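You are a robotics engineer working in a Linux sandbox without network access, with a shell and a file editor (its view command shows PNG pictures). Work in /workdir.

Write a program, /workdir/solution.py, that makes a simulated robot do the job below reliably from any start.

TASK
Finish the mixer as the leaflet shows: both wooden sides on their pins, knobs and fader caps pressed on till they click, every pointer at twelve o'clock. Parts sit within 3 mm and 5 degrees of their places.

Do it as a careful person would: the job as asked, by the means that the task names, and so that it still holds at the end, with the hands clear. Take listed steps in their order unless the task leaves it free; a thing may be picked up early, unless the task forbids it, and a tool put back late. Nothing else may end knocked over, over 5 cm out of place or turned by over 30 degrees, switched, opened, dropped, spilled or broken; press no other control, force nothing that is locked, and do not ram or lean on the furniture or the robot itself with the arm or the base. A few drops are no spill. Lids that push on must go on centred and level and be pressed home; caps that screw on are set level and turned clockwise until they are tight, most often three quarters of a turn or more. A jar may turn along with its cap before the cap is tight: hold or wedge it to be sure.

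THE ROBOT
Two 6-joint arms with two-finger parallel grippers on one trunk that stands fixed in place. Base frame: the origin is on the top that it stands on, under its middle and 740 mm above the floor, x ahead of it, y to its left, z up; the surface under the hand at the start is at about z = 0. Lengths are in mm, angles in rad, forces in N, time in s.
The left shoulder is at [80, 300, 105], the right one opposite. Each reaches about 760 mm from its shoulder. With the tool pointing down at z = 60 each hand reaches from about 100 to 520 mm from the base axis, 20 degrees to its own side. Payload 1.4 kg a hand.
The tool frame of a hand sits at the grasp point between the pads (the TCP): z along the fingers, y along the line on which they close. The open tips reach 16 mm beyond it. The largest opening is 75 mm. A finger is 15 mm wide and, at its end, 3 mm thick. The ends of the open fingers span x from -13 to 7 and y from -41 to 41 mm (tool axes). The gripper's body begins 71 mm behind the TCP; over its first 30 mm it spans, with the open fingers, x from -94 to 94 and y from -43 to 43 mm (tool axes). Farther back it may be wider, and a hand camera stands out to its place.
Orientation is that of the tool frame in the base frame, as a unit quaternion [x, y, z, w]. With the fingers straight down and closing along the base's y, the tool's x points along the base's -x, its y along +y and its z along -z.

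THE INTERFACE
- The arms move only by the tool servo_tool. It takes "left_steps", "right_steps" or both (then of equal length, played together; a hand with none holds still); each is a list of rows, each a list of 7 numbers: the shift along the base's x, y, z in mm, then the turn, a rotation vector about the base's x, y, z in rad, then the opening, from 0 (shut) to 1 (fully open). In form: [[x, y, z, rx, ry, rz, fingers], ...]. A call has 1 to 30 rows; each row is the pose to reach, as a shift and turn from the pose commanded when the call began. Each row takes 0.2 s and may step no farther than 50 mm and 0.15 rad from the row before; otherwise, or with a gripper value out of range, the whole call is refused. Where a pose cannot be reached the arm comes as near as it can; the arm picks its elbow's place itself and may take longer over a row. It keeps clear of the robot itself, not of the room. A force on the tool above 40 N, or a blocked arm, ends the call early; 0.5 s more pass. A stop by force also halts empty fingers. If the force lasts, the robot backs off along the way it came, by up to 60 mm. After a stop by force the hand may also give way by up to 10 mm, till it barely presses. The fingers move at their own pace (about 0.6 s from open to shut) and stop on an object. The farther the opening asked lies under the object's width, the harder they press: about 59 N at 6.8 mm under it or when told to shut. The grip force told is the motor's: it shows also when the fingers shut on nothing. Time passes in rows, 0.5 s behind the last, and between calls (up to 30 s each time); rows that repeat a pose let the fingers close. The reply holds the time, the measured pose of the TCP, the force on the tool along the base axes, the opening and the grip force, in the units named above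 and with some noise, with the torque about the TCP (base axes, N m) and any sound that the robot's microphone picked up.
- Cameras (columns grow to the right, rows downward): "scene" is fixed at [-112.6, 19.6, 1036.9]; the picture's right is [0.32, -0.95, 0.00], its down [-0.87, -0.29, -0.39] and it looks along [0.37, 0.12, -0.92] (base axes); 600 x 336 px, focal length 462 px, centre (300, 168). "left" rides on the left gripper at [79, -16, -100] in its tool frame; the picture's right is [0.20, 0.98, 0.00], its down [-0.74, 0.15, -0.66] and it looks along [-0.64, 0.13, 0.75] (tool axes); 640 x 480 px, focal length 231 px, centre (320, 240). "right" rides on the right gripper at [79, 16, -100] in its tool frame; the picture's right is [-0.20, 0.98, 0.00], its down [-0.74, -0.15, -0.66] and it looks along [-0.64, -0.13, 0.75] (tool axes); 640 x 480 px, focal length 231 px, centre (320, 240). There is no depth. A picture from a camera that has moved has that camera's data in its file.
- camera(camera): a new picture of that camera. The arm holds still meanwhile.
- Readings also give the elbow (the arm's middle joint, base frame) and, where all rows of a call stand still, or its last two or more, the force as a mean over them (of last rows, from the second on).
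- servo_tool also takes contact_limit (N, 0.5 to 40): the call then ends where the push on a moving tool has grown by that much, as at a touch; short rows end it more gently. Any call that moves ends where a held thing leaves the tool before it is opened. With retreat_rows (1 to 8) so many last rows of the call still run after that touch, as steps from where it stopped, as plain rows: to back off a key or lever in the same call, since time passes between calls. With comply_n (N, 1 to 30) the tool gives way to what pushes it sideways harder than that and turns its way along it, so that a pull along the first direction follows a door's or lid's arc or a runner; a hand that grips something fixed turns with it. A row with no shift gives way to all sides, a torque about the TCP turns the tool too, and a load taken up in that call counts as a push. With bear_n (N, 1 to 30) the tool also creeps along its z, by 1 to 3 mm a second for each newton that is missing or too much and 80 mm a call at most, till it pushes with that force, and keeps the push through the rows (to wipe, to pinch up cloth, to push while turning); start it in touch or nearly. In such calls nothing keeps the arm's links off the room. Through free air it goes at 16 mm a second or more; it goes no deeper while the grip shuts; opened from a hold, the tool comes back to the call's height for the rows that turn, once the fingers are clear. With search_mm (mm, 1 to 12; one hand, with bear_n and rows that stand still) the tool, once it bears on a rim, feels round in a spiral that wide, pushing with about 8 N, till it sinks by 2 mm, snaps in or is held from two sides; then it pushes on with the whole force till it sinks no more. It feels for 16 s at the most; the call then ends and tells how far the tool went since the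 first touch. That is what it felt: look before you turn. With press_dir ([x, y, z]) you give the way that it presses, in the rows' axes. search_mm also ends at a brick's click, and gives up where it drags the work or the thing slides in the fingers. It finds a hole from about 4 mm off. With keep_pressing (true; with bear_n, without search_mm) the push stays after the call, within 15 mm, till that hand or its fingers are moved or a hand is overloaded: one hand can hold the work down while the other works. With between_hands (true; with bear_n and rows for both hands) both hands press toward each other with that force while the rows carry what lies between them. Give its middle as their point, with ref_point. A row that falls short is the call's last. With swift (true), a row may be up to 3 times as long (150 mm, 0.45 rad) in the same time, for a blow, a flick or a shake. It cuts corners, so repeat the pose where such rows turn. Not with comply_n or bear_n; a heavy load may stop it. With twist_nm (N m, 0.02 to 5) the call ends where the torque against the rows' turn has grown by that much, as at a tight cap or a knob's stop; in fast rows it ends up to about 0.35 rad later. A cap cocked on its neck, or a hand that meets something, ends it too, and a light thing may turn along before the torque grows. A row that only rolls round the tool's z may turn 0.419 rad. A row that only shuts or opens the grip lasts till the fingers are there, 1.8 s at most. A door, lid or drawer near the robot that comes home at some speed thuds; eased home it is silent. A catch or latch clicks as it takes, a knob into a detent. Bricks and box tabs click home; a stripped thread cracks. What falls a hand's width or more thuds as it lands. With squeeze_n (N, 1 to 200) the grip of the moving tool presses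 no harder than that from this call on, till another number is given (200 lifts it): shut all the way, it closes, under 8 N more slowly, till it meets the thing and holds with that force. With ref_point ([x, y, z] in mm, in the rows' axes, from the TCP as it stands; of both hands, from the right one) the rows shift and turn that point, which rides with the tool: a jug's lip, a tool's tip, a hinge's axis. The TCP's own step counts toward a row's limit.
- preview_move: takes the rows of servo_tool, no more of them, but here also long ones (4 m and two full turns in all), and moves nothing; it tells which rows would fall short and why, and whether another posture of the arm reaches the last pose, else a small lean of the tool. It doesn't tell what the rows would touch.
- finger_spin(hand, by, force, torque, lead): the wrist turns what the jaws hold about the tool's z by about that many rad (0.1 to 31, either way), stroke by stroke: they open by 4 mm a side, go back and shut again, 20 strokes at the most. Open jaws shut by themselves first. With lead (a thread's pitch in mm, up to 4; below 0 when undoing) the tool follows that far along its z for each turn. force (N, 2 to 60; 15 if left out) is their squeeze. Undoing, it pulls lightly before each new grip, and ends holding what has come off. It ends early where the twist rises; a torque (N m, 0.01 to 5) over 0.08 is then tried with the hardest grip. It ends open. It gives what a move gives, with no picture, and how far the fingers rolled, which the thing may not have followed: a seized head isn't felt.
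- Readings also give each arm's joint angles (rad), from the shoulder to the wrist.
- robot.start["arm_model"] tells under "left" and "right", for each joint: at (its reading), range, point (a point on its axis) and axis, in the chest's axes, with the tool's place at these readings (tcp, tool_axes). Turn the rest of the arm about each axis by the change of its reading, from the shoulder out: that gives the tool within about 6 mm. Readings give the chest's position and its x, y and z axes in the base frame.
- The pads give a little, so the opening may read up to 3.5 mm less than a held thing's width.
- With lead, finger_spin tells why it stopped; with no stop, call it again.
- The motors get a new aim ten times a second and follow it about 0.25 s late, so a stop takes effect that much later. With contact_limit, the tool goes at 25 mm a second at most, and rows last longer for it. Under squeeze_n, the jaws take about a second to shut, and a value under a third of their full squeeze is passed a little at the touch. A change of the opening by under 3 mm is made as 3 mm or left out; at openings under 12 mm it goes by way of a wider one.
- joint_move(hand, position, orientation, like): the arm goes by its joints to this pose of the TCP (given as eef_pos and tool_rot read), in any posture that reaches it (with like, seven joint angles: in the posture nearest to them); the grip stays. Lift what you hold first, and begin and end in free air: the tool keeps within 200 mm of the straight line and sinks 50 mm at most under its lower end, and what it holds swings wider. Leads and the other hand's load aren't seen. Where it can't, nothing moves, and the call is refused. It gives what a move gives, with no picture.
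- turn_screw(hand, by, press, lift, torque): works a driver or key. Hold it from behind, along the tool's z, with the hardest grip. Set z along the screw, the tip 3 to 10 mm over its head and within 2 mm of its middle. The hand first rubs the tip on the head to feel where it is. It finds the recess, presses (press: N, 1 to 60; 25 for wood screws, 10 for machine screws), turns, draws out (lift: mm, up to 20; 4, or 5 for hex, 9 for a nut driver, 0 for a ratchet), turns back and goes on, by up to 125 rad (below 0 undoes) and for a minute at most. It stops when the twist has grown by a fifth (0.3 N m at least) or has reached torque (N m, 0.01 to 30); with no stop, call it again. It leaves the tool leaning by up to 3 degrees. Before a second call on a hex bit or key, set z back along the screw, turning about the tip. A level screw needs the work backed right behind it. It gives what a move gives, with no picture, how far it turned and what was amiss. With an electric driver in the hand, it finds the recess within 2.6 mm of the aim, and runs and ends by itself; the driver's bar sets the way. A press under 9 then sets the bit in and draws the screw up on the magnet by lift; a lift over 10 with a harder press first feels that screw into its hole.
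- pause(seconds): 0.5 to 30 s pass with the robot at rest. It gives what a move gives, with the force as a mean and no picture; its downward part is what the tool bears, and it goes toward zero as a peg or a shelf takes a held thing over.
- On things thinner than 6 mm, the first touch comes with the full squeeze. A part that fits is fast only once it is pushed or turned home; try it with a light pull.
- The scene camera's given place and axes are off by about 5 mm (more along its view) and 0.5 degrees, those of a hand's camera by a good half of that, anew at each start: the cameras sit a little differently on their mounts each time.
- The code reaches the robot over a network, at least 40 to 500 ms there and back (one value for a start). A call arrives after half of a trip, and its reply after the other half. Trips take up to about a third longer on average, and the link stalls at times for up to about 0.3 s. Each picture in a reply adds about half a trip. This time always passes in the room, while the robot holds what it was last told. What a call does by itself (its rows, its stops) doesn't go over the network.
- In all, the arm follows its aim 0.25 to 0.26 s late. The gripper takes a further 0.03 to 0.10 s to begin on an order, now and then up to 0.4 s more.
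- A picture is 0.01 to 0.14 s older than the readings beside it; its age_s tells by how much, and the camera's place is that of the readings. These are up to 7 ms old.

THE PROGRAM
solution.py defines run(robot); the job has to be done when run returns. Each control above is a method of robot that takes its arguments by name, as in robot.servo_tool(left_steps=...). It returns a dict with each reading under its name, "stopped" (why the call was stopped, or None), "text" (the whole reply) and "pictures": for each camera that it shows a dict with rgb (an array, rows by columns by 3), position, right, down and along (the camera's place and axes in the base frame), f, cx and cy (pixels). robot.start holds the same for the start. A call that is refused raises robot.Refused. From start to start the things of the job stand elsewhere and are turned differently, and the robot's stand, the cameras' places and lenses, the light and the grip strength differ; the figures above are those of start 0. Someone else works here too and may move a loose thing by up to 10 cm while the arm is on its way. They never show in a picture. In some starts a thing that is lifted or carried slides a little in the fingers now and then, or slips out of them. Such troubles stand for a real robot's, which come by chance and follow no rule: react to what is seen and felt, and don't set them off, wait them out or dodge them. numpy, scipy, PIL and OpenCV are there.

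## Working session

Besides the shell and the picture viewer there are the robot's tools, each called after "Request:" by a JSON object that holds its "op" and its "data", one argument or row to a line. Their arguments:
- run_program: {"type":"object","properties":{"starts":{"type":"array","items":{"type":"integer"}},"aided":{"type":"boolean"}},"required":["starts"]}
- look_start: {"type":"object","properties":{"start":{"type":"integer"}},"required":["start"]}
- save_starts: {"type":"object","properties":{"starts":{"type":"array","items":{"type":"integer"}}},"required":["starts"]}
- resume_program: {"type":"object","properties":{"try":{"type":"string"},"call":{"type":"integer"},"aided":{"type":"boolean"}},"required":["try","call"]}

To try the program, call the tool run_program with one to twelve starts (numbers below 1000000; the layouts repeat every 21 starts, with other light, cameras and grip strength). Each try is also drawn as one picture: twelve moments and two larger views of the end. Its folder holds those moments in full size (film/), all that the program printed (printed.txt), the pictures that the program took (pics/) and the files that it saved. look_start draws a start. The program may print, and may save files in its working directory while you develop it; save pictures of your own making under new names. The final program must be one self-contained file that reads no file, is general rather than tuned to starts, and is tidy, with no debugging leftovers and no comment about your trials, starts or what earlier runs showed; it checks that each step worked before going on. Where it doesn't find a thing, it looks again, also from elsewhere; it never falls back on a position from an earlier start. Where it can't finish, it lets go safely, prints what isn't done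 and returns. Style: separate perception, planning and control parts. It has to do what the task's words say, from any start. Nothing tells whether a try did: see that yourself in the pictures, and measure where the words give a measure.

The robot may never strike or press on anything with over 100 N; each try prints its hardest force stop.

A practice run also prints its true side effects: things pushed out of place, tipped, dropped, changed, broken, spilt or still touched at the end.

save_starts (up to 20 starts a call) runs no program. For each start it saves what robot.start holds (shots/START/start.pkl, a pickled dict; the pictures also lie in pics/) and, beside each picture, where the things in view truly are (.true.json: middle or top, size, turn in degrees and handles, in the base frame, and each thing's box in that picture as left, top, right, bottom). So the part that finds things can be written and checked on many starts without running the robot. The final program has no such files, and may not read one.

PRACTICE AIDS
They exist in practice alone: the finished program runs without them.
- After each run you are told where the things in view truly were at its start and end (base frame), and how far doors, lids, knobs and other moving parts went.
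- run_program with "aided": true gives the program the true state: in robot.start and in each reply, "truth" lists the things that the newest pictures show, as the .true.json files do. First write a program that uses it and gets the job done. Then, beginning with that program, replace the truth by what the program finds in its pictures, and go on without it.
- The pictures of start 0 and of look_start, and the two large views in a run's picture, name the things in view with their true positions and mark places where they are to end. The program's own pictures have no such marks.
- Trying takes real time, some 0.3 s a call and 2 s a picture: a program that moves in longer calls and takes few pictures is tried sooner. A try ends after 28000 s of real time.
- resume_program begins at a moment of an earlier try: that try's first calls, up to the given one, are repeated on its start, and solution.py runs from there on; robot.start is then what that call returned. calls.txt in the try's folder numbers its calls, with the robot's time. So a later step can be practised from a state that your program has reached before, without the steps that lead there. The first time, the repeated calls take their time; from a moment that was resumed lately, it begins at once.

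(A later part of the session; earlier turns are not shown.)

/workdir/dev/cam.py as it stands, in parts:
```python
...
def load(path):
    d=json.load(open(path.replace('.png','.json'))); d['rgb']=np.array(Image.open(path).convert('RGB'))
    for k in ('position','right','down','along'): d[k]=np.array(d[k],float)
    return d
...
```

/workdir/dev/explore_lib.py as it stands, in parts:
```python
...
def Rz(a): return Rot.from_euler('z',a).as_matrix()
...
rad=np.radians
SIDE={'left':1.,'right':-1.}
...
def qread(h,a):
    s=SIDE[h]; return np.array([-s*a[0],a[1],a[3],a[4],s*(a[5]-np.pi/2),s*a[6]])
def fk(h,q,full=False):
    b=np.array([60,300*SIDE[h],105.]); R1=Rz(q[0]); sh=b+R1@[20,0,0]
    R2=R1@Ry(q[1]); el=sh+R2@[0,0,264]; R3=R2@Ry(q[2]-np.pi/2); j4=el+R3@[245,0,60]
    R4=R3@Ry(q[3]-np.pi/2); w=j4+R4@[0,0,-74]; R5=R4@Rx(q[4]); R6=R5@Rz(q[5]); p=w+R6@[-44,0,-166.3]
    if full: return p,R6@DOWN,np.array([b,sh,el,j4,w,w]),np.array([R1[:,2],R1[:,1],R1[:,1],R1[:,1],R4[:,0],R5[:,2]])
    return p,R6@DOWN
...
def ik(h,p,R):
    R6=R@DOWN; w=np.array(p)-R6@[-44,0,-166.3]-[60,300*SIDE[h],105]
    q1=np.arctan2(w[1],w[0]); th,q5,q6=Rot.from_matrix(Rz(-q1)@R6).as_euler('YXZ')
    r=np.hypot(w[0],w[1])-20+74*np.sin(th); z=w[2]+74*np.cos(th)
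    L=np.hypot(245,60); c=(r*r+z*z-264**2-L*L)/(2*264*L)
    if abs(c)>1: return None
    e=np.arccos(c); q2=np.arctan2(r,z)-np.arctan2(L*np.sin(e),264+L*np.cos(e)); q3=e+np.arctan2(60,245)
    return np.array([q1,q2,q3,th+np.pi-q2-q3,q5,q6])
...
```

Request:
{"op": "run_program", "data": {
  "starts": [13],
  "aided": true
}}

```text
start 13: the program ran to its end; ended at 227 s after 162 calls; force stops 0; side effects: none; picture: runs/005_start13/film.png
truly, at the start (base frame, mm): mixer middle [281.0, -14.0, 31.0], turned -84.0 degrees; walnut side panel middle [326.0, 150.0, 27.0], turned -88.0 degrees; walnut side panel middle [296.0, -181.0, 27.0], turned -88.0 degrees; red mixer knob middle [198.0, 171.0, 9.0], turned -165.0 degrees; red mixer knob middle [296.0, -292.0, 9.0], turned -104.0 degrees; red mixer knob middle [402.0, 292.0, 9.0], turned -167.0 degrees; red mixer knob middle [88.0, -105.0, 9.0], turned 160.0 degrees; blue mixer knob middle [195.0, 225.0, 9.0], turned 72.0 degrees; blue mixer knob middle [377.0, -222.0, 9.0], turned -49.0 degrees; blue mixer knob middle [245.0, -312.0, 9.0], turned 23.0 degrees; blue mixer knob middle [461.0, 218.0, 9.0], turned -176.0 degrees; yellow mixer knob middle [298.0, -243.0, 9.0], turned -48.0 degrees; white fader cap middle [237.0, 240.0, 7.0], turned 162.0 degrees; white fader cap middle [386.0, -353.0, 7.0], turned 158.0 degrees; white fader cap middle [398.0, 211.0, 7.0], turned 37.0 degrees; white fader cap middle [341.0, -294.0, 7.0], turned -23.0 degrees
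truly, at the end (base frame, mm): mixer middle [281.0, -14.0, 31.0], turned -84.0 degrees; walnut side panel middle [326.0, 150.0, 27.0], turned -88.0 degrees; walnut side panel middle [296.0, -181.0, 27.0], turned -88.0 degrees; red mixer knob middle [198.0, 171.0, 9.0], turned -165.0 degrees; red mixer knob middle [296.0, -292.0, 9.0], turned -104.0 degrees; red mixer knob middle [402.0, 292.0, 9.0], turned -167.0 degrees; red mixer knob middle [88.0, -105.0, 9.0], turned 160.0 degrees; blue mixer knob middle [195.0, 225.0, 9.0], turned 72.0 degrees; blue mixer knob middle [377.0, -222.0, 9.0], turned -49.0 degrees; blue mixer knob middle [245.0, -312.0, 9.0], turned 23.0 degrees; blue mixer knob middle [461.0, 218.0, 9.0], turned -176.0 degrees; yellow mixer knob middle [298.0, -243.0, 9.0], turned -48.0 degrees; white fader cap middle [237.0, 240.0, 7.0], turned 162.0 degrees; white fader cap middle [386.0, -353.0, 7.0], turned 158.0 degrees; white fader cap middle [398.0, 211.0, 7.0], turned 37.0 degrees; white fader cap middle [341.0, -294.0, 7.0], turned -23.0 degrees
lag [-1.957 -0.696  0.255] dq [  3. -13.  14. -11.  -6. -11.] F [-2.9, -1.8, -1.9] op 75.0  162.1 
r at [259.9  22.  110.7] lag [-1.758 -0.158  4.905] dq [  1. -10.  -6.  10.   7.  -1.] F [-0.1, -0.9, 0.0] op 75.0  163.8 
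r at [ 279.2 -102.4  112.7] lag [-1.903  2.076  1.025] dq [ 8. -7.  2. -4.  5.  7.] F [-0.7, 1.0, 0.1] op 75.0  166.9 
r at [247.7  23.5 112.4] lag [-1.195 -3.052 -0.138] dq [ -3. -11.  12.  -1.   6.  -6.] F [-0.3, -1.3, -0.1] op 75.0  169.6 
r at [288.7  26.3 117.7] lag [-3.102  1.521 -3.177] dq [ 4. 13. -9.  9. 11. 13.] F [0.9, 1.9, 0.7] op 75.0  174.1 
r at [231.2   5.  119. ] lag [-0.555  0.062 -3.117] dq [  6.  12.  -3.   5. -11. -11.] F [0.7, 1.9, 0.9] op 75.0  178.0 
r at [225.9 -28.4 108. ] lag [-0.34  -0.461 -1.32 ] dq [ 4. 11. -8.  9. -6. 10.] F [1.1, 1.4, 1.2] op 75.0  181.5 
r at [ 225.6 -118.2  111. ] lag [2.797 2.603 0.755] dq [ 5.  9. -8. -9. -9. -7.] F [1.3, 1.5, 0.6] op 75.0  185.6 
r at [214.7 -11.6 113.9] lag [-1.21  -1.505  1.089] dq [ -4. -12.  10.  -6.   8.   8.] F [-1.0, -2.2, -0.7] op 75.0  190.3 
r at [216.1  16.3 121.1] lag [-0.512 -1.889 -3.42 ] dq [ -4.  14.  -7.  17.   6. -11.] F [0.2, 1.2, -0.5] op 75.0  192.4 
r at [272.3   7.3 111.1] lag [-0.709  0.259  1.41 ] dq [  5. -14.  14. -13.  -9.  -6.] F [-2.4, -3.3, -1.9] op 75.0  195.7 
r at [214.3 -86.1 117.5] lag [0.384 0.609 0.06 ] dq [  6.  13. -16.  13.  -5.   8.] F [1.6, 2.6, 2.3] op 75.0  198.0 
r at [ 253.9 -126.3  129.4] lag [ 0.068 -0.593 -0.387] dq [ 2.  4. -3.  5. -9. -6.] F [1.4, 1.8, 1.7] op 75.0  200.3 
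r at [256.7  43.8 118.7] lag [-0.963 -1.088  1.137] dq [  0. -12.  16.  -9.   4.   6.] F [-1.9, -4.4, -1.4] op 75.0  203.6 
r at [ 304.4 -104.5  106.7] lag [-1.393  2.158 -1.695] dq [ 2. 11. -7.  9. 10. -8.] F [1.8, 2.8, 0.6] op 75.0  205.7 
r at [306.1 -12.2 104.4] lag [-1.298 -5.477 -1.562] dq [-5. -8. 10.  9. -8. -7.] F [-0.8, -1.1, -1.2] op 75.0  208.8 
r at [ 326.6 -117.3  109.4] lag [-1.788 -0.38  -0.586] dq [  8. -12.  17. -12.  -7. -11.] F [-2.0, -0.4, 0.0] op 75.0  212.7 
r at [306.4 -80.8 115.3] lag [ 0.946 -0.804 -1.679] dq [-6.  9. -6.  8.  5.  7.] F [1.9, 1.0, 1.5] op 75.0  217.2 
r at [ 303.  -114.   107.9] lag [3.556 2.94  1.335] dq [ -0.   8. -11.  -9.   1.  -2.] F [1.4, 2.1, 0.2] op 75.0  221.4 
r at [ 299.4 -199.   138.9] lag [-0.6  1.  -1.1] dq [  3.  -7.  11. -11.   5.   9.] F [-3.1, -0.3, -2.0] op 75.0  225.6 
r at [ 396.5 -294.7  122.7] lag [-0.9  0.1  3.5] dq [  3. -16.   7.  -4.  -7.  -5.] F [-3.7, 0.3, -1.6] op 75.0  227.1
```

```bash
cd /workdir; head -68 runs/005_start13/printed.txt | cut -c1-170
```

```text
[396.597 295.4   112.378] [396.9 295.3 112.5] [-0.009  0.44   1.339  1.379 -0.007  0.01 ] [-0.009  0.439  1.34   1.377 -0.006  0.011]
[ 397.133 -295.063  118.879] [ 397.4 -294.8  119.2] [ 0.009  0.461  1.286  1.428  0.009 -0.01 ] [ 0.009  0.461  1.285  1.428  0.01  -0.011]
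l at [301.4 199.  128.3] lag [ 1.4 -1.  -1.7] dq [ 2. 15. -9.  4. -7. -4.] F [2.6, -0.1, 0.0] op 75.0  1.6 
l at [279.9  38.7 110.3] lag [-0.1 -1.3  0.3] dq [  3.  -7.   5. -10. -11.   4.] F [-1.0, 1.6, -0.5] op 75.0  3.2 
l at [280.2  39.2 110.4] lag [-0.8 -0.8  0.4] dq [  3.  -8.   9. -10. -11.   4.] F [-2.3, 3.5, -1.8] op 75.0  4.4 
l at [280.8  39.4 110.6] lag [-1.2 -0.6  0.6] dq [  1. -10.  13. -12. -11.   5.] F [-3.0, 2.5, -1.3] op 75.0  5.6 
l at [281.7  39.4 110.8] lag [-1.3 -0.6  0.8] dq [  1. -10.  12.  -9. -11.   5.] F [-2.9, 2.2, -1.7] op 75.0  6.8 
l at [282.4  38.6 110.9] lag [-1.6 -1.4  0.9] dq [ -1.  -9.   9.  -8. -11.   5.] F [-2.4, 2.6, -0.4] op 75.0  8.0 
l at [282.9  38.8 110.6] lag [-3.1 -1.2  0.6] dq [ -3. -14.  16. -11. -11.   5.] F [-2.3, 2.3, -0.6] op 75.0  9.2 
l at [285.   38.3 110.9] lag [-3.  -1.7  0.9] dq [ -4. -12.  12.  -8. -11.   5.] F [-3.0, 2.0, -1.1] op 75.0  10.3 
l at [287.4  39.1 111.3] lag [-2.6 -0.9  1.3] dq [ -3. -12.  13.  -8. -11.   4.] F [-2.7, 2.2, -0.9] op 75.0  11.5 
l at [289.3  38.9 110.8] lag [-2.7 -1.1  0.8] dq [ -2. -11.  13.  -9. -11.   4.] F [-2.3, 2.1, -1.7] op 75.0  12.7 
l at [289.2  38.9 110.8] lag [-1.8 -1.1  0.8] dq [ -0.  -8.   8.  -7. -11.   2.] F [-1.8, 1.9, -0.8] op 75.0  13.8 
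l at [289.1  38.7 110.9] lag [-0.9 -1.3  0.9] dq [ -1.  -5.   4.  -6. -11.   0.] F [-2.0, 1.5, -1.2] op 75.0  15.0 
l at [289.   38.6 110.9] lag [ 0.  -1.4  0.9] dq [  1.  -2.   0.  -5. -11.  -2.] F [-0.2, -0.8, -0.7] op 75.0  16.2 
l at [288.6  38.3 110.9] lag [ 0.6 -1.7  0.9] dq [  3.   1.  -4.  -3. -11.  -2.] F [1.3, -1.7, 1.1] op 75.0  17.4 
l at [286.9  39.  109.2] lag [ 0.9 -1.  -0.8] dq [  4.   6.  -3.  -1. -11.  -6.] F [2.1, -1.6, 0.9] op 75.0  18.6 
l at [284.6  41.  106.5] lag [ 0.6  1.  -3.5] dq [  8.  10.   0.   2. -11.  -9.] F [3.1, -1.9, 1.2] op 75.0  19.7 
l at [283.5  41.9 106.3] lag [ 1.5  1.9 -3.7] dq [ 10.  14.  -3.   4. -11. -11.] F [2.5, -1.7, 0.9] op 75.0  20.9 
l at [282.2  41.3 106.1] lag [ 2.2  1.3 -3.9] dq [ 10.  17.  -7.   5. -11. -12.] F [3.3, -2.6, 0.6] op 75.0  22.1 
l at [279.8  40.6 107. ] lag [ 1.8  0.6 -3. ] dq [  9.  18. -11.   7. -11. -10.] F [2.7, -2.4, 0.5] op 75.0  23.3 
l at [277.3  41.2 106.4] lag [ 1.3  1.2 -3.6] dq [  8.  16.  -5.   7. -11. -11.] F [2.4, -2.4, 0.9] op 75.0  24.4 
l at [278.   41.7 106.9] lag [-2.   1.7 -3.1] dq [ 3.  5.  8.  2. -9. -5.] F [-0.5, 0.7, -1.3] op 75.0  25.6 
l at [278.1  41.6 107. ] lag [-1.9  0.6 -3. ] dq [ 1.  8.  4.  3. -9. -4.] F [0.5, -0.4, 0.5] op 75.0  26.9 
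l at [278.1  41.6 107. ] lag [-1.9 -0.4 -3. ] dq [-0. 12. -1.  5. -9. -2.] F [1.6, -0.7, -1.1] op 75.0  28.1 
l at [278.8  41.9 106.9] lag [-1.2 -1.1 -3.1] dq [-0. 15. -5.  6. -9. -0.] F [0.9, -1.9, 1.0] op 75.0  29.3 
l at [278.4  42.7 106.4] lag [-1.6 -1.3 -3.6] dq [-2. 15. -6.  6. -9.  1.] F [2.5, -3.4, 1.6] op 75.0  30.4 
l at [278.1  43.8 106.5] lag [-1.9 -2.2 -3.5] dq [-3. 17. -6.  6. -9.  4.] F [1.6, -2.8, 0.8] op 75.0  31.6 
l at [277.4  45.  107. ] lag [-2.6 -3.  -3. ] dq [-7. 17. -8.  8. -9.  7.] F [2.1, -3.7, 0.9] op 75.0  32.8 
l at [277.7  47.  107.4] lag [-2.3 -3.  -2.6] dq [ -5.  16. -10.   7.  -9.   7.] F [1.5, -2.9, 1.4] op 75.0  34.0 
l at [277.3  50.  107.2] lag [-2.7 -2.  -2.8] dq [-5. 13. -7.  7. -9.  7.] F [2.4, -3.3, 0.5] op 75.0  35.1 
l at [277.3  50.  107.1] lag [-2.7 -1.  -2.9] dq [-3. 10. -2.  6. -9.  6.] F [0.8, -1.0, 0.2] op 75.0  36.3 
l at [277.3  49.9 107.1] lag [-2.7 -0.1 -2.9] dq [-1.  7.  2.  5. -9.  4.] F [-0.6, 0.6, -1.3] op 75.0  37.5 
l at [277.1  49.8 107.2] lag [-2.9  0.8 -2.8] dq [ 1.  4.  6.  3. -9.  2.] F [-1.3, 0.0, -1.1] op 75.0  38.7 
l at [277.   49.3 107.7] lag [-3.   1.3 -2.3] dq [ 0.  1.  9.  2. -9.  0.] F [-0.9, 1.4, -1.5] op 75.0  39.9 
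l at [277.7  47.6 108.6] lag [-2.3  1.6 -1.4] dq [ 2. -4. 13. -1. -9. -2.] F [-0.9, 1.7, -1.7] op 75.0  41.0 
l at [277.8  46.  110.2] lag [-2.2  2.   0.2] dq [  3. -10.  15.  -3.  -9.  -6.] F [-0.4, 3.2, -0.9] op 75.0  42.2 
l at [280.4  43.2 111.7] lag [0.4 1.2 1.7] dq [  6. -11.   8.  -4.  -9.  -9.] F [-1.6, 2.9, -2.0] op 75.0  43.4 
l at [280.6  41.5 110.8] lag [0.6 1.5 0.8] dq [  7. -11.  10.  -7.  -9.  -8.] F [-2.2, 3.7, -0.7] op 75.0  44.6 
l at [280.6  39.3 110.9] lag [0.6 1.3 0.9] dq [  6. -10.  10.  -6.  -9.  -9.] F [-1.2, 2.5, -1.4] op 75.0  45.8 
l at [279.9  37.2 111.4] lag [-0.1  1.2  1.4] dq [  5. -13.  10.  -6.  -9.  -8.] F [-1.8, 3.6, -1.5] op 75.0  46.9 
l at [280.5  37.9 112. ] lag [ 0.5 -2.1  2. ] dq [ 2.  0. -9. -0. -9. -3.] F [0.4, -1.3, 0.6] op 75.0  48.1 
l at [280.5  37.9 111.9] lag [ 0.5 -2.1  0.9] dq [ 2. -0. -4. -4. -9. -3.] F [0.3, 0.1, 0.5] op 75.0  49.4 
l at [279.8  38.6 112. ] lag [-0.2 -1.4 -0. ] dq [ 2. -0. -0. -3. -9. -3.] F [-0.3, 0.7, -1.0] op 75.0  50.6 
l at [279.9  38.7 112.1] lag [-0.1 -1.3 -0.9] dq [ 2. -0.  4. -7. -9. -3.] F [0.2, -0.7, -0.1] op 75.0  51.7 
l at [279.2  39.6 112.3] lag [-0.8 -0.4 -1.7] dq [ 2. -0.  8. -5. -9. -3.] F [0.2, 0.1, -0.7] op 75.0  52.9 
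l at [278.6  40.3 113.9] lag [-1.4  0.3 -2.1] dq [ 2. -1. 10. -3. -9. -3.] F [-1.1, 1.3, -1.0] op 75.0  54.1 
l at [278.7  40.3 116.2] lag [-1.3  0.3 -1.8] dq [ 0. -1.  9. -5. -9. -3.] F [-1.6, 2.6, -0.8] op 75.0  55.3 
l at [278.4  40.2 118.2] lag [-1.6  0.2 -1.8] dq [ 0. -2. 11. -6. -9. -3.] F [-1.6, 1.6, -1.9] op 75.0  56.5 
l at [279.1  40.  121.9] lag [-0.9  0.  -0.1] dq [ 2. -2.  5. -2. -9. -3.] F [-1.6, 2.0, -2.2] op 75.0  57.6 
l at [279.2  39.7 121.9] lag [-0.8 -0.3  0.9] dq [ 0. -2.  0.  2. -9. -3.] F [-1.4, 1.8, -0.9] op 75.0  58.8 
l at [279.4  39.5 121.7] lag [-0.6 -0.5  1.7] dq [ 0. -2. -4.  4. -9. -3.] F [0.4, -0.7, 1.1] op 75.0  60.0 
l at [279.4  39.4 121. ] lag [-0.6 -0.6  2. ] dq [ 2. -2. -5.  5. -9. -3.] F [0.5, -0.8, 0.7] op 75.0  61.2 
l at [279.7  39.6 120.3] lag [-0.3 -0.4  2.3] dq [ 2. -1. -6.  6. -9. -3.] F [1.1, -1.3, 1.0] op 75.0  62.3 
l at [279.5  39.7 118.2] lag [-0.5 -0.3  2.2] dq [ 2. -1. -8.  9. -9. -3.] F [0.9, -0.4, 1.3] op 75.0  63.5 
l at [279.6  39.1 116.7] lag [-0.4 -0.9  2.7] dq [  2.  -0. -11.   9.  -9.  -3.] F [1.3, -0.9, 0.9] op 75.0  64.7 
l at [279.4  39.7 114.1] lag [-0.6 -0.3  2.1] dq [ 2. -0. -7.  8. -9. -3.] F [0.4, -1.8, 1.3] op 75.0  65.9 
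l at [279.4  39.8 111.7] lag [-0.6 -0.2  1.7] dq [ 2.  0. -7.  7. -9. -3.] F [0.8, -1.9, 0.6] op 75.0  67.0 
l at [279.7  39.5 110.3] lag [-0.3 -0.5  2.3] dq [  2.   0. -10.   8.  -9.  -3.] F [1.7, -2.9, 0.5] op 75.0  68.2 
l at [279.1  40.  107.9] lag [-0.9  0.   1.9] dq [ 2.  0. -8.  9. -7. -1.] F [1.7, -1.8, 0.7] op 75.0  69.4 
l at [278.6  40.1 108.1] lag [-1.4  0.1 -1.9] dq [ 0.  0.  8. -3. -9. -1.] F [0.5, 0.4, 0.0] op 75.0  70.6 
[278.6  40.  108.2] [-0.4, 0.6, -0.8]
[278.6  40.  108.3] [-1.1, 0.2, 0.3]
[278.7  39.9 108.4] [-0.4, 1.3, -0.5]
l at [224.7 118.5 115.2] lag [ 0.193 -1.23   0.845] dq [  3.  15. -17.  11. -10.  -6.] F [2.7, -0.8, 1.6] op 75.0  83.4 
l at [269.2  41.5 106.9] lag [-0.364  1.581  1.073] dq [ -1. -15.  16. -10.   5.   8.] F [-2.2, 2.8, -1.3] op 75.0  85.5 
l at [256.9  87.1 114.4] lag [ 0.846 -0.586  0.304] dq [ -2.   9. -10.   4.   2. -11.] F [0.7, -2.2, 1.0] op 75.0  88.6 
l at [269.6 -25.3 112.9] lag [1.071 4.009 0.031] dq [  4. -10.  12.  -2.   7.   5.] F [-1.9, 2.5, -0.6] op 75.0  91.3 
```

```bash
cd /workdir; cat > dev/face.py <<'E'
import numpy as np, cv2
from scipy.spatial import cKDTree
from scipy.spatial.transform import Rotation as Rot
from scipy import ndimage
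CH=np.array([-82.,-42,-2,38,80])
def face_marks():
    P=[(x+s*10.5,-72+7.5*k) for x in CH for s in (-1,1) for k in range(9)]
    for x,y,r in [(x,y,13.5) for y in (69,27) for x in CH[:4]]+[(CH[4],48,16.5)]:
        P+=[(x+r*np.sin(a),y+r*np.cos(a)) for a in np.radians(27*np.arange(-5,6))]
    return np.c_[P,np.zeros(len(P))]
MARKS=face_marks()
def blobs(rgb):
    g=rgb.astype(np.float32).mean(2)
    bg=cv2.medianBlur(g.astype(np.uint8),11).astype(np.float32)
    d=g-bg
    m=(d>np.maximum(10,0.2*bg)).astype(np.uint8)
    n,lab,st,ce=cv2.connectedComponentsWithStats(m)
    grown=np.where(lab>0,lab,cv2.dilate(lab.astype(np.float32),np.ones((3,3),np.uint8)).astype(int)).ravel()
    w=np.clip(d,0,None).ravel(); yy,xx=np.indices(g.shape)
    s=np.bincount(grown,w,n)+1e-9
    uv=np.c_[np.bincount(grown,w*xx.ravel(),n)/s,np.bincount(grown,w*yy.ravel(),n)/s]+.5
    keep=(st[:,4]<=110)&(st[:,0]>0)&(st[:,1]>0)&(st[:,0]+st[:,2]<g.shape[1])&(st[:,1]+st[:,3]<g.shape[0])
    return uv[keep]
def T(R,t):
    M=np.eye(4);M[:3,:3]=R;M[:3,3]=t;return M
def inv(M): return T(M[:3,:3].T,-M[:3,:3].T@M[:3,3])
def app(M,P): return np.asarray(P)@M[:3,:3].T+M[:3,3]
def camT(c): return T(np.stack([c['right'],c['down'],c['along']],1),c['position'])
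def icp(M,xy,tree,f,radii):
    # M: face -> camera
    for r in radii:
        Q=app(M,MARKS); z=np.maximum(Q[:,2],1); uv=Q[:,:2]/z[:,None]
        d,j=tree.query(uv); lim=np.maximum(r/z,.7/f); okk=(d<lim)&(Q[:,2]>30)
        if okk.sum()<10: return M,0,okk
        Q=Q[okk];uv=uv[okk];e=xy[j[okk]]-uv; w=1/np.sqrt(1+(3*d[okk]/lim[okk])**2)
        x,y,iz=uv[:,0],uv[:,1],1/Q[:,2]; o=0*x
        J=np.stack([np.stack([-x*y,1+x*x,-y,iz,o,-x*iz],1),np.stack([-1-y*y,x*y,x,o,iz,-y*iz],1)],1)
        s=np.linalg.lstsq((J*w[:,None,None]).reshape(-1,6),(e*w[:,None]).ravel(),rcond=None)[0]
        M=T(Rot.from_rotvec(s[:3]).as_matrix(),s[3:])@M
    return M,np.exp(-(d[okk]*f/.4)**2).sum(),okk
def match(c,cam,yaws,centre,reach,tilts=(0,),top=6):
    """cam: prior camera->world; face plane at z=centre[2]"""
    B=blobs(c['rgb']); xy=(B-[c['cx'],c['cy']])/c['f']; tree=cKDTree(xy); hyp=[]
    for a in tilts:
      for b in tilts:
        C=cam.copy(); C[:3,:3]=Rot.from_rotvec(np.radians([a,b,0])).as_matrix()@cam[:3,:3]
        d=np.c_[xy,np.ones(len(xy))]@C[:3,:3].T; d=d[d[:,2]<-.25]
        W=(C[:3,3]+d*((centre[2]-C[2,3])/d[:,2:]))[:,:2]-centre[:2]
        W=W[np.linalg.norm(W,axis=1)<reach+130]; n=int(reach)
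        for yaw in yaws:
            R=Rot.from_euler('z',yaw).as_matrix()
            o=((W[:,None]-(MARKS@R.T)[None,:,:2]).reshape(-1,2)+reach)/2
            o=o[((o>=0)&(o<n)).all(1)].astype(int)
            H=np.bincount(o[:,0]*n+o[:,1],minlength=n*n).reshape(n,n).astype(np.float32)
            H=cv2.GaussianBlur(H,(0,0),.7)-cv2.GaussianBlur(H,(0,0),3)
            for _ in range(2):
                i,j=np.unravel_index(H.argmax(),H.shape)
                hyp.append((H[i,j],inv(C)@T(R,centre+[2*i+1-reach,2*j+1-reach,0]))); H[max(i-2,0):i+3,max(j-2,0):j+3]=0
    hyp.sort(key=lambda h:-h[0])
    res=[icp(M,xy,tree,c['f'],(3,3,3,2.5,2,1.5,1,.5,.5)) for _,M in hyp[:top]]
    return max(res,key=lambda r:r[1])
E
cat > dev/cal1.py <<'E'
import sys; sys.path.insert(0,'/workdir/dev')
from face import *; from explore_lib import *
run=sys.argv[1]
log=pickle.load(open(f'/workdir/runs/{run}/log.pkl','rb'))
tr=[t for t in log[0][2]['truth'] if t['name']=='mixer'][0]; print(tr)
last=log[0][2]; out=[]; prevq={}
t0=time.time()
for e in log[1:]:
    r=e[2]
    if 'left_eef_pos' in r: last=r
    if e[0]=='camera' and e[1]['camera']!='scene':
        h=e[1]['camera']; c=r['pictures'][h]
        M,sc,okk=match(c,camT(c),np.radians(tr['yaw']+np.arange(-6,7,2)),np.array(tr['centre'][:2]+[46.]),40,tilts=(-4,-2,0,2,4),top=30)
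        E=T(Rot.from_quat(last[h+'_tool_rot']).as_matrix(),last[h+'_eef_pos'])
        W=camT(c)@M; X_=inv(E)@camT(c)
        q=qread(h,last[h+'_joint angles'])
        print(h[0],round(sc),okk.sum(),W[:3,3].round(1),np.degrees(Rot.from_matrix(W[:3,:3]@Rz(-rad(tr['yaw']))).as_rotvec()).round(2),X_[:3,3].round(1),q.round(2))
        out.append(dict(h=h,M=M,sc=sc,E=E,C=camT(c),q=q,qc=ik(h,*e[3][h]),F=last[h+'_wrist_force'],c=c))
print(time.time()-t0)
pickle.dump((tr,out),open(f'/workdir/tmp/cal_{run}.pkl','wb'))
E
python3 dev/cal1.py 005_start13
```

```text
{'name': 'mixer', 'centre': [281.0, -14.0, 31.0], 'size': [245.0, 190.0, 61.0], 'yaw': -84.0, 'tilt': 0, 'foot_top_z': [0.0, 61.0]}
l 150 167 [269.7 -16.9  56.4] [-2.98  2.83 -0.94] [  78.3  -15.9 -100. ] [-0.87  0.43  1.35  1.35 -0.01  0.  ]
l 146 161 [270.3 -16.4  57. ] [-3.03  2.78 -0.73] [ 78.7 -16.1 -99.8] [-0.87  0.44  1.35  1.36 -0.01 -0.01]
l 151 169 [270.2 -16.1  56.6] [-2.99  2.79 -0.83] [ 78.7 -15.8 -99.8] [-0.87  0.44  1.34  1.36 -0.01 -0.01]
l 147 165 [270.1 -16.4  56.7] [-3.02  2.79 -0.79] [  78.6  -16.1 -100. ] [-0.87  0.44  1.35  1.35 -0.01 -0.  ]
l 102 127 [263.8 -18.6  52.9] [-1.95  2.67 -1.97] [ 78.7 -16.3 -99.7] [-1.04 -0.37  2.21  0.85  0.35  0.19]
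l 126 143 [269.3 -14.9  52.7] [-2.31  3.43 -0.79] [ 78.8 -16.2 -99.7] [-1.04  0.35  1.5   1.25  0.27 -0.11]
l 136 155 [266.7 -18.8  55.9] [-2.18  1.98 -1.88] [ 78.5 -15.9 -99.9] [-0.85 -0.3   2.18  0.72  0.22  0.76]
l 134 147 [271.3 -16.8  53.3] [-2.56  2.2  -2.39] [ 78.7 -16.2 -99.9] [-1.    0.13  1.78  0.71 -0.01 -0.03]
l 131 158 [270.3 -19.3  55.6] [-3.19  2.67 -1.16] [ 78.3 -16.  -99.9] [-0.91  0.34  1.41  1.18 -0.16  0.86]
l 132 144 [271.4 -16.1  58.8] [-3.08  2.39 -0.65] [  78.7  -15.8 -100. ] [-0.74  0.37  1.38  1.38 -0.01 -0.07]
l 132 145 [270.3 -22.1  59.4] [-3.25  2.43 -0.81] [ 78.1 -16.4 -99.8] [-0.75  0.37  1.46  1.32 -0.    1.41]
l 103 115 [266.3 -17.3  50.9] [-1.98  3.26 -1.32] [ 78.4 -15.9 -99.9] [-1.07  0.39  1.36  1.18  0.53  0.74]
l 117 124 [273.9 -14.6  55.6] [-3.41  2.1  -1.42] [  79.2  -16.  -100. ] [-0.81  0.57  1.07  1.24 -0.26 -0.03]
l 133 156 [276.3 -16.5  60.7] [-3.66  1.24 -1.29] [  78.9  -15.7 -100.1] [-0.62  0.1   1.72  1.07 -0.45 -1.02]
l 119 142 [271.4 -17.6  58.4] [-3.07  2.54 -0.9 ] [ 79.  -15.9 -99.9] [-0.79  0.3   1.44  1.4  -0.01 -0.88]
l 134 146 [274.8 -20.2  56.5] [-3.54  2.3  -1.75] [  79.4  -16.1 -100.3] [-0.92  0.01  1.89  0.93 -0.49 -1.39]
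l 147 173 [268.2 -18.2  52.1] [-2.47  3.07 -1.34] [  78.4  -15.9 -100.1] [-1.05  0.54  1.15  1.27  0.19  0.86]
l 148 165 [272.9 -15.3  55.8] [-3.15  2.42 -1.36] [ 79.  -16.  -99.4] [-0.87  0.38  1.37  1.16 -0.06 -0.27]
l 95 113 [276.9 -17.7  63.9] [-3.87  1.09 -0.69] [  79.1  -16.4 -100.2] [-0.54 -0.12  2.01  1.16 -0.56 -0.96]
l 112 142 [269.5 -17.7  55. ] [-2.75  3.13 -0.91] [ 78.8 -16.1 -99.8] [-0.97  0.15  1.66  1.32 -0.01 -0.79]
l 138 154 [272.9 -17.4  55. ] [-2.86  3.14 -0.68] [  78.8  -16.4 -100. ] [-0.97  0.21  1.61  1.32 -0.   -1.26]
l 153 168 [269.2 -16.1  51.8] [-2.61  3.48 -0.91] [ 78.9 -16.1 -99.9] [-1.09  0.5   1.23  1.41 -0.   -0.27]
l 136 153 [278.7 -16.3  62.1] [-3.97  0.92 -0.47] [  78.8  -15.7 -100.2] [-0.46  0.47  1.25  1.43 -0.57 -1.16]
l 83 87 [269.8 -17.   60.6] [-2.98  1.14 -1.87] [ 78.5 -16.  -99.8] [-0.56  0.21  1.65  0.94 -0.06  0.62]
l 130 144 [271.9 -17.6  49.6] [-2.49  3.76 -0.93] [ 78.4 -16.5 -99.7] [-1.2   0.5   1.2   1.43 -0.   -1.21]
l 89 96 [269.8 -17.2  54.6] [-2.41  2.6  -1.14] [ 78.5 -16.  -99.8] [-0.88  0.25  1.62  1.    0.44  0.98]
r 141 161 [279.7 -14.7  48. ] [-0.45  0.63  1.63] [  78.6   16.1 -101.4] [ 0.86  0.43  1.36  1.35  0.   -0.  ]
r 122 141 [282.2 -10.7  49.1] [-0.47  0.25  1.7 ] [  78.4   15.9 -101.5] [1.17 0.46 1.31 1.36 0.   1.4 ]
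r 100 128 [280.4 -12.3  47.5] [-0.26  0.22  1.2 ] [  77.9   15.9 -101.6] [0.82 0.06 1.73 1.2  0.2  0.91]
r 105 119 [283.1 -13.2  47.3] [-0.63 -0.19  1.23] [  77.9   16.5 -101.2] [ 0.83  0.09  1.8   0.67  0.08 -0.3 ]
r 109 134 [281.6 -12.1  47.6] [-0.11 -0.14  1.14] [  78.    15.8 -101.1] [0.66 0.14 1.71 1.05 0.47 1.09]
r 104 122 [283.8 -10.9  48.9] [-0.56 -0.31  1.26] [  78.4   16.2 -100.9] [1.08 0.17 1.71 0.88 0.05 0.87]
r 116 136 [279.1 -15.8  47.1] [-0.5   0.69  1.19] [  78.3   16.6 -101.5] [ 0.73  0.25  1.59  1.29  0.   -0.03]
r 115 139 [283.9 -11.8  49.7] [-0.74  0.15  1.55] [  78.4   15.5 -101.3] [ 1.2   0.41  1.4   1.2  -0.22  0.53]
r 127 148 [284.  -16.8  49.2] [-1.02  0.36  0.94] [  77.9   17.3 -101. ] [ 1.08  0.3   1.53  1.13 -0.54 -1.62]
r 125 145 [284.  -12.1  48.5] [-0.35  0.12  1.29] [  77.8   16.  -101.4] [1.06 0.24 1.57 1.09 0.05 0.21]
r 107 138 [280.7 -12.8  47.1] [-0.27  0.31  1.18] [  78.5   17.2 -101.4] [ 0.85  0.01  1.91  0.98  0.08 -1.23]
r 64 79 [280.  -10.5  47.7] [-0.21 -0.08  1.13] [  77.9   16.1 -101.6] [ 0.68 -0.3   2.15  0.98  0.42  0.92]
r 104 133 [279.9 -13.8  47.4] [-0.73  0.55  1.53] [  78.4   16.7 -101.6] [ 1.08  0.21  1.62  1.32 -0.25 -1.6 ]
r 77 104 [282.9 -13.5  49.1] [-1.03  0.31  1.37] [  77.9   16.9 -101.3] [ 1.23  0.21  1.62  1.15 -0.48 -1.19]
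r 135 154 [282.8 -14.7  48.6] [-0.41  0.57  1.37] [  78.4   16.3 -101.6] [ 1.    0.57  1.15  1.41 -0.01  0.26]
r 48 76 [279.5 -13.8  46.8] [-0.27  0.78  1.34] [  78.5   16.3 -101.4] [ 0.88  0.13  1.72  1.31 -0.01 -0.42]
r 78 96 [280.6 -12.8  46.4] [-0.47  0.    1.07] [  77.8   16.6 -101.2] [ 0.54 -0.31  2.12  0.87  0.35  0.18]
r 118 139 [279.9 -14.1  47.9] [-0.22  0.58  1.59] [  78.8   16.4 -101.3] [ 0.94  0.51  1.22  1.42  0.   -1.41]
r 69 77 [280.6 -17.4  45.7] [-1.23  0.57  0.91] [  77.8   17.  -101.3] [ 0.78 -0.12  2.05  0.86 -0.45 -1.29]
r 121 141 [282.6 -13.4  47.8] [-0.77  0.01  1.38] [  77.8   16.4 -101.3] [ 0.88  0.11  1.82  0.7  -0.08 -0.13]
r 74 99 [278.3 -14.6  47. ] [-0.63  0.52  1.36] [  78.4   16.2 -101.4] [ 0.74  0.14  1.73  1.26 -0.01  1.77]
r 106 124 [280.7 -16.   47.3] [-1.22  0.38  1.17] [  78.2   16.2 -101.4] [ 0.9   0.04  1.86  0.88 -0.45 -0.43]
r 81 106 [279.9 -12.9  46.6] [-0.78  0.07  1.16] [  78.5   15.6 -101.5] [ 0.77 -0.14  2.06  0.96  0.04  1.73]
14.618753433227539
```

```bash
cd /workdir; cat > dev/cal2.py <<'E'
import sys; sys.path.insert(0,'/workdir/dev')
from face import *; from explore_lib import *
from scipy.optimize import least_squares
tr,D=pickle.load(open(f'/workdir/tmp/cal_{sys.argv[1]}.pkl','rb'))
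X0={}
for h in SIDE:
    Xs=[inv(d['E'])@d['C'] for d in D if d['h']==h]
    X0[h]=T(Rot.from_matrix([x[:3,:3] for x in Xs]).mean().as_matrix(),np.mean([x[:3,3] for x in Xs],0)); print(h,X0[h].round(4))
def grav(h,q):
    p,R,P,A=fk(h,q,True)
    com=[(1,(P[1]+P[2])/2,1.5),(2,(P[2]+P[3])/2,1.0),(3,(P[3]+P[4])/2,.45),(4,P[4],.4),(5,P[4]+R@[5,0,70],.8)]
    return np.array([sum(np.cross((c-P[j])/1000,[0,0,-9.81*m])@A[j] for k,c,m in com if k>=j) for j in range(6)])
for d in D:
    E=d['C']@inv(X0[d['h']]); d['q2']=ik(d['h'],E[:3,3],Rot.from_matrix(E[:3,:3]).as_matrix()); d['g']=grav(d['h'],d['q']); d['lag']=d['qc']-d['q2']
print(np.std([d['q2']-d['q'] for d in D],0)*1000); print(np.array([d['g'] for d in D]).min(0),np.array([d['g'] for d in D]).max(0))
def se3(v): return T(Rot.from_rotvec(v[:3]/1000).as_matrix(),v[3:])
names=dict(off=6,he=6,comp=6,back=6,base=6,gsign=6,scale=6,ecc=12)
def model(P,d):
    q=d['q2']+(P['off']+P['comp']*d['g']+P['back']*np.tanh(d['lag']/.003)+P['gsign']*np.tanh(d['g']/.1)+P['scale']*d['q2']+P['ecc'][:6]*np.sin(d['q2'])+P['ecc'][6:]*np.cos(d['q2']))/1000
    p,R=fk(d['h'],q); B=T(np.eye(3),[60,300*SIDE[d['h']],0])
    return B@se3(P['base'])@inv(B)@T(R,p)@X0[d['h']]@se3(P['he'])
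def fit(h,use,show=True):
    DD=[d for d in D if d['h']==h]
    def un(x):
        P={k:np.zeros(n) for k,n in names.items()};i=4
        for k in use: P[k]=x[i:i+names[k]]; i+=names[k]
        return P
    def res(x):
        P=un(x); W=T(Rz(rad(tr['yaw'])+x[3]/1000),np.array(tr['centre'][:2]+[46.])+x[:3]); r=[]
        for d in DD:
            C=model(P,d); Ct=W@inv(d['M']); tcp=inv(X0[h])[:3,3]
            r.append(np.r_[app(C,tcp)-app(Ct,tcp),Rot.from_matrix(C[:3,:3]@Ct[:3,:3].T).as_rotvec()*200])
        return np.r_[np.concatenate(r),x[4:]*.005,x[:2]*.5,x[2]*.1,x[3]*.03]
    s=least_squares(res,np.zeros(4+sum(names[k] for k in use)))
    r=s.fun[:6*len(DD)].reshape(-1,6); print(h,use,'rms',r.std(0)*[1,1,1,5,5,5],'mix',s.x[:4])
    if show:
        for k in use: print('    ',k,un(s.x)[k].round(1))
    return r
if __name__=='__main__':
  for h in SIDE:
    for use in (['off','he'],['off','he','comp'],['off','he','back'],['off','he','comp','back'],['off','he','comp','gsign'],['off','he','comp','back','gsign'],['off','he','comp','back','gsign','base','scale']): fit(h,use)
E
python3 dev/cal2.py 005_start13
```

```text
left [[  0.203  -0.739  -0.642  78.704]
 [  0.979   0.154   0.133 -16.062]
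 [  0.001  -0.656   0.755 -99.909]
 [  0.      0.      0.      1.   ]]
right [[  -0.203   -0.739   -0.643   78.198]
 [   0.979   -0.154   -0.133   16.334]
 [  -0.001   -0.656    0.755 -101.358]
 [   0.       0.       0.       1.   ]]
[1.17  1.271 1.641 1.07  1.413 1.111]
[ 0.     2.796  5.256 -0.064 -0.248 -0.011] [ 0.    10.374  6.145  0.841  0.266  0.01 ]
left ['off', 'he'] rms [0.72  0.832 0.86  3.997 1.343 3.938] mix [-2.581  3.734  3.661 -3.697]
     off [-14.7  -2.6  12.2   2.   70.2  11.1]
     he [ 0.5  8.  -7.4 -2.2  1.   4.1]
left ['off', 'he', 'comp'] rms [0.669 0.765 0.809 3.234 1.544 3.733] mix [-2.771  4.013  5.246 -4.296]
     off [-14.8 -10.5  -9.9  10.8  71.1  10.9]
     he [ 0.8  6.9 -8.2 -2.2  0.1  4.8]
     comp [-0.   0.8  2.3  7.8  0.4 87. ]
left ['off', 'he', 'back'] rms [0.287 0.5   0.778 3.712 1.418 3.276] mix [-2.424  3.505  5.401 -3.312]
     off [-16.2  -1.5   6.6   6.3  70.4  11.4]
     he [ 0.1  8.4 -7.5 -2.1  1.5  3.6]
     back [-3.9  1.2 -0.2 -1.  -0.8 -0.7]
left ['off', 'he', 'comp', 'back'] rms [0.338 0.472 0.751 3.19  1.294 3.245] mix [-2.139  3.11   5.321 -3.89 ]
     off [-16.3  -1.6 -22.1   9.6  71.2  11.3]
     he [ 0.5  7.6 -8.  -2.2  0.8  4.2]
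     comp [  0.    0.2   4.1   3.1  -1.1 -21.2]
     back [-3.8  1.1 -0.2 -0.7 -1.1 -0.7]
left ['off', 'he', 'comp', 'gsign'] rms [0.654 0.774 0.811 3.174 1.486 3.642] mix [-2.707  3.924  4.457 -4.367]
     off [-14.8  -4.8  -4.9   8.   71.3  10.9]
     he [ 1.4  6.8 -8.2 -2.2  0.   4.7]
     comp [  0.    0.7   2.7   2.9 -19.1   1.6]
     gsign [-0.  -4.8 -4.9  2.2  3.8 15.6]
left ['off', 'he', 'comp', 'back', 'gsign'] rms [0.342 0.453 0.751 3.104 1.276 3.221] mix [-2.058  2.994  4.633 -3.871]
     off [-16.3  -0.4 -11.2   6.8  71.4  11.3]
     he [ 1.2  7.6 -8.  -2.2  0.8  4.1]
     comp [ -0.    0.2   4.6  -1.2 -25.   -0.4]
     back [-3.8  1.1 -0.2 -0.7 -1.2 -0.7]
     gsign [  0.   -0.4 -11.2   1.9   4.5  -3.8]
left ['off', 'he', 'comp', 'back', 'gsign', 'base', 'scale'] rms [0.214 0.264 0.151 0.434 0.493 1.106] mix [-0.001  0.001  0.013  0.171]
     off [-5.  -1.4 13.2 15.1 55.8 11.7]
     he [-0.5  7.  -9.3 -1.8  0.4  4.7]
     comp [  0.    2.4  -2.1   2.6 -18.9   0.1]
     back [-3.6 -0.7 -0.1 -0.2 -0.9 -0.7]
     gsign [ 0.  -1.4 13.2  1.6  2.5  1.1]
     base [ -5.  -26.3  -5.1   6.5  -5.   -5.1]
     scale [  0.7 -14.5  -1.8  -6.4 -12.6   0.2]
right ['off', 'he'] rms [0.657 0.722 0.506 2.235 2.037 3.014] mix [ 1.05   1.397  2.724 -2.295]
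     off [ -1.   -3.2  14.  -19.9  -1.1 -12.6]
     he [-1.5 -9.1  8.4  2.   1.7 -2.7]
right ['off', 'he', 'comp'] rms [0.664 0.579 0.398 1.718 1.143 2.935] mix [-0.051 -0.001  5.326 -3.959]
     off [ -0.5 -20.4  15.3  -7.6  -1.9 -13.7]
     he [-2.6 -9.6  9.4  2.   0.8 -1.9]
     comp [  0.    1.3  -1.3   8.1  14.6 113. ]
right ['off', 'he', 'back'] rms [0.355 0.416 0.458 2.01  1.387 2.225] mix [ 1.203  1.612  5.834 -3.396]
     off [ -1.1  -2.1   2.6  -9.4  -1.9 -13.3]
     he [-2.3 -9.   9.4  2.2  2.1 -3. ]
     back [-3.1  0.1 -0.3 -1.7 -1.6 -0.4]
right ['off', 'he', 'comp', 'back'] rms [0.355 0.328 0.327 1.404 1.057 2.127] mix [ 0.3    0.47   6.346 -5.036]
     off [ -0.5 -18.    6.1  -5.2  -2.7 -14.4]
     he [-3.  -9.5 10.4  2.2  1.5 -2.4]
     comp [-0.   1.4 -0.4  4.  16.1 23.7]
     back [-2.9 -0.7 -0.1 -1.3 -0.8 -0.4]
right ['off', 'he', 'comp', 'gsign'] rms [0.621 0.597 0.388 1.584 1.141 2.862] mix [-0.007  0.054  5.086 -3.862]
     off [ -0.4 -10.1   6.1  -8.2  -1.9 -13.7]
     he [-2.5 -9.7  9.4  2.   0.7 -1.8]
     comp [ 0.   1.4 -0.8  3.2 25.1  2. ]
     gsign [  0.  -10.1   6.1   2.6  -2.1  19.1]
right ['off', 'he', 'comp', 'back', 'gsign'] rms [0.346 0.33  0.328 1.332 0.967 2.126] mix [ 0.319  0.494  6.087 -4.978]
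     off [ -0.5  -8.8   2.5  -6.3  -2.6 -14.4]
     he [-2.8 -9.6 10.3  2.2  1.4 -2.4]
     comp [ 0.   1.4 -0.1  1.1 10.   0.3]
     back [-2.9 -0.7 -0.1 -1.2 -0.8 -0.4]
     gsign [ 0.  -8.8  2.5  1.6  1.1  3.9]
right ['off', 'he', 'comp', 'back', 'gsign', 'base', 'scale'] rms [0.325 0.21  0.188 0.618 0.659 1.29 ] mix [-0.     0.     0.015 -0.103]
     off [  2.6  -3.8   7.2  -3.7   5.6 -14.3]
     he [-2.1 -9.7 10.2  2.1  1.6 -2.6]
     comp [-0.   1.3 -1.3  0.5 28.8 -0.1]
     back [-2.9 -0.1 -0.2 -0.7 -0.8 -0.5]
     gsign [-0.  -3.8  7.2  1.3  1.6 -0.4]
     base [  0.9 -11.7   2.5   2.8  -2.3  -5.9]
     scale [-2.7 -7.8 -1.1 -4.   8.3 -0.1]
```

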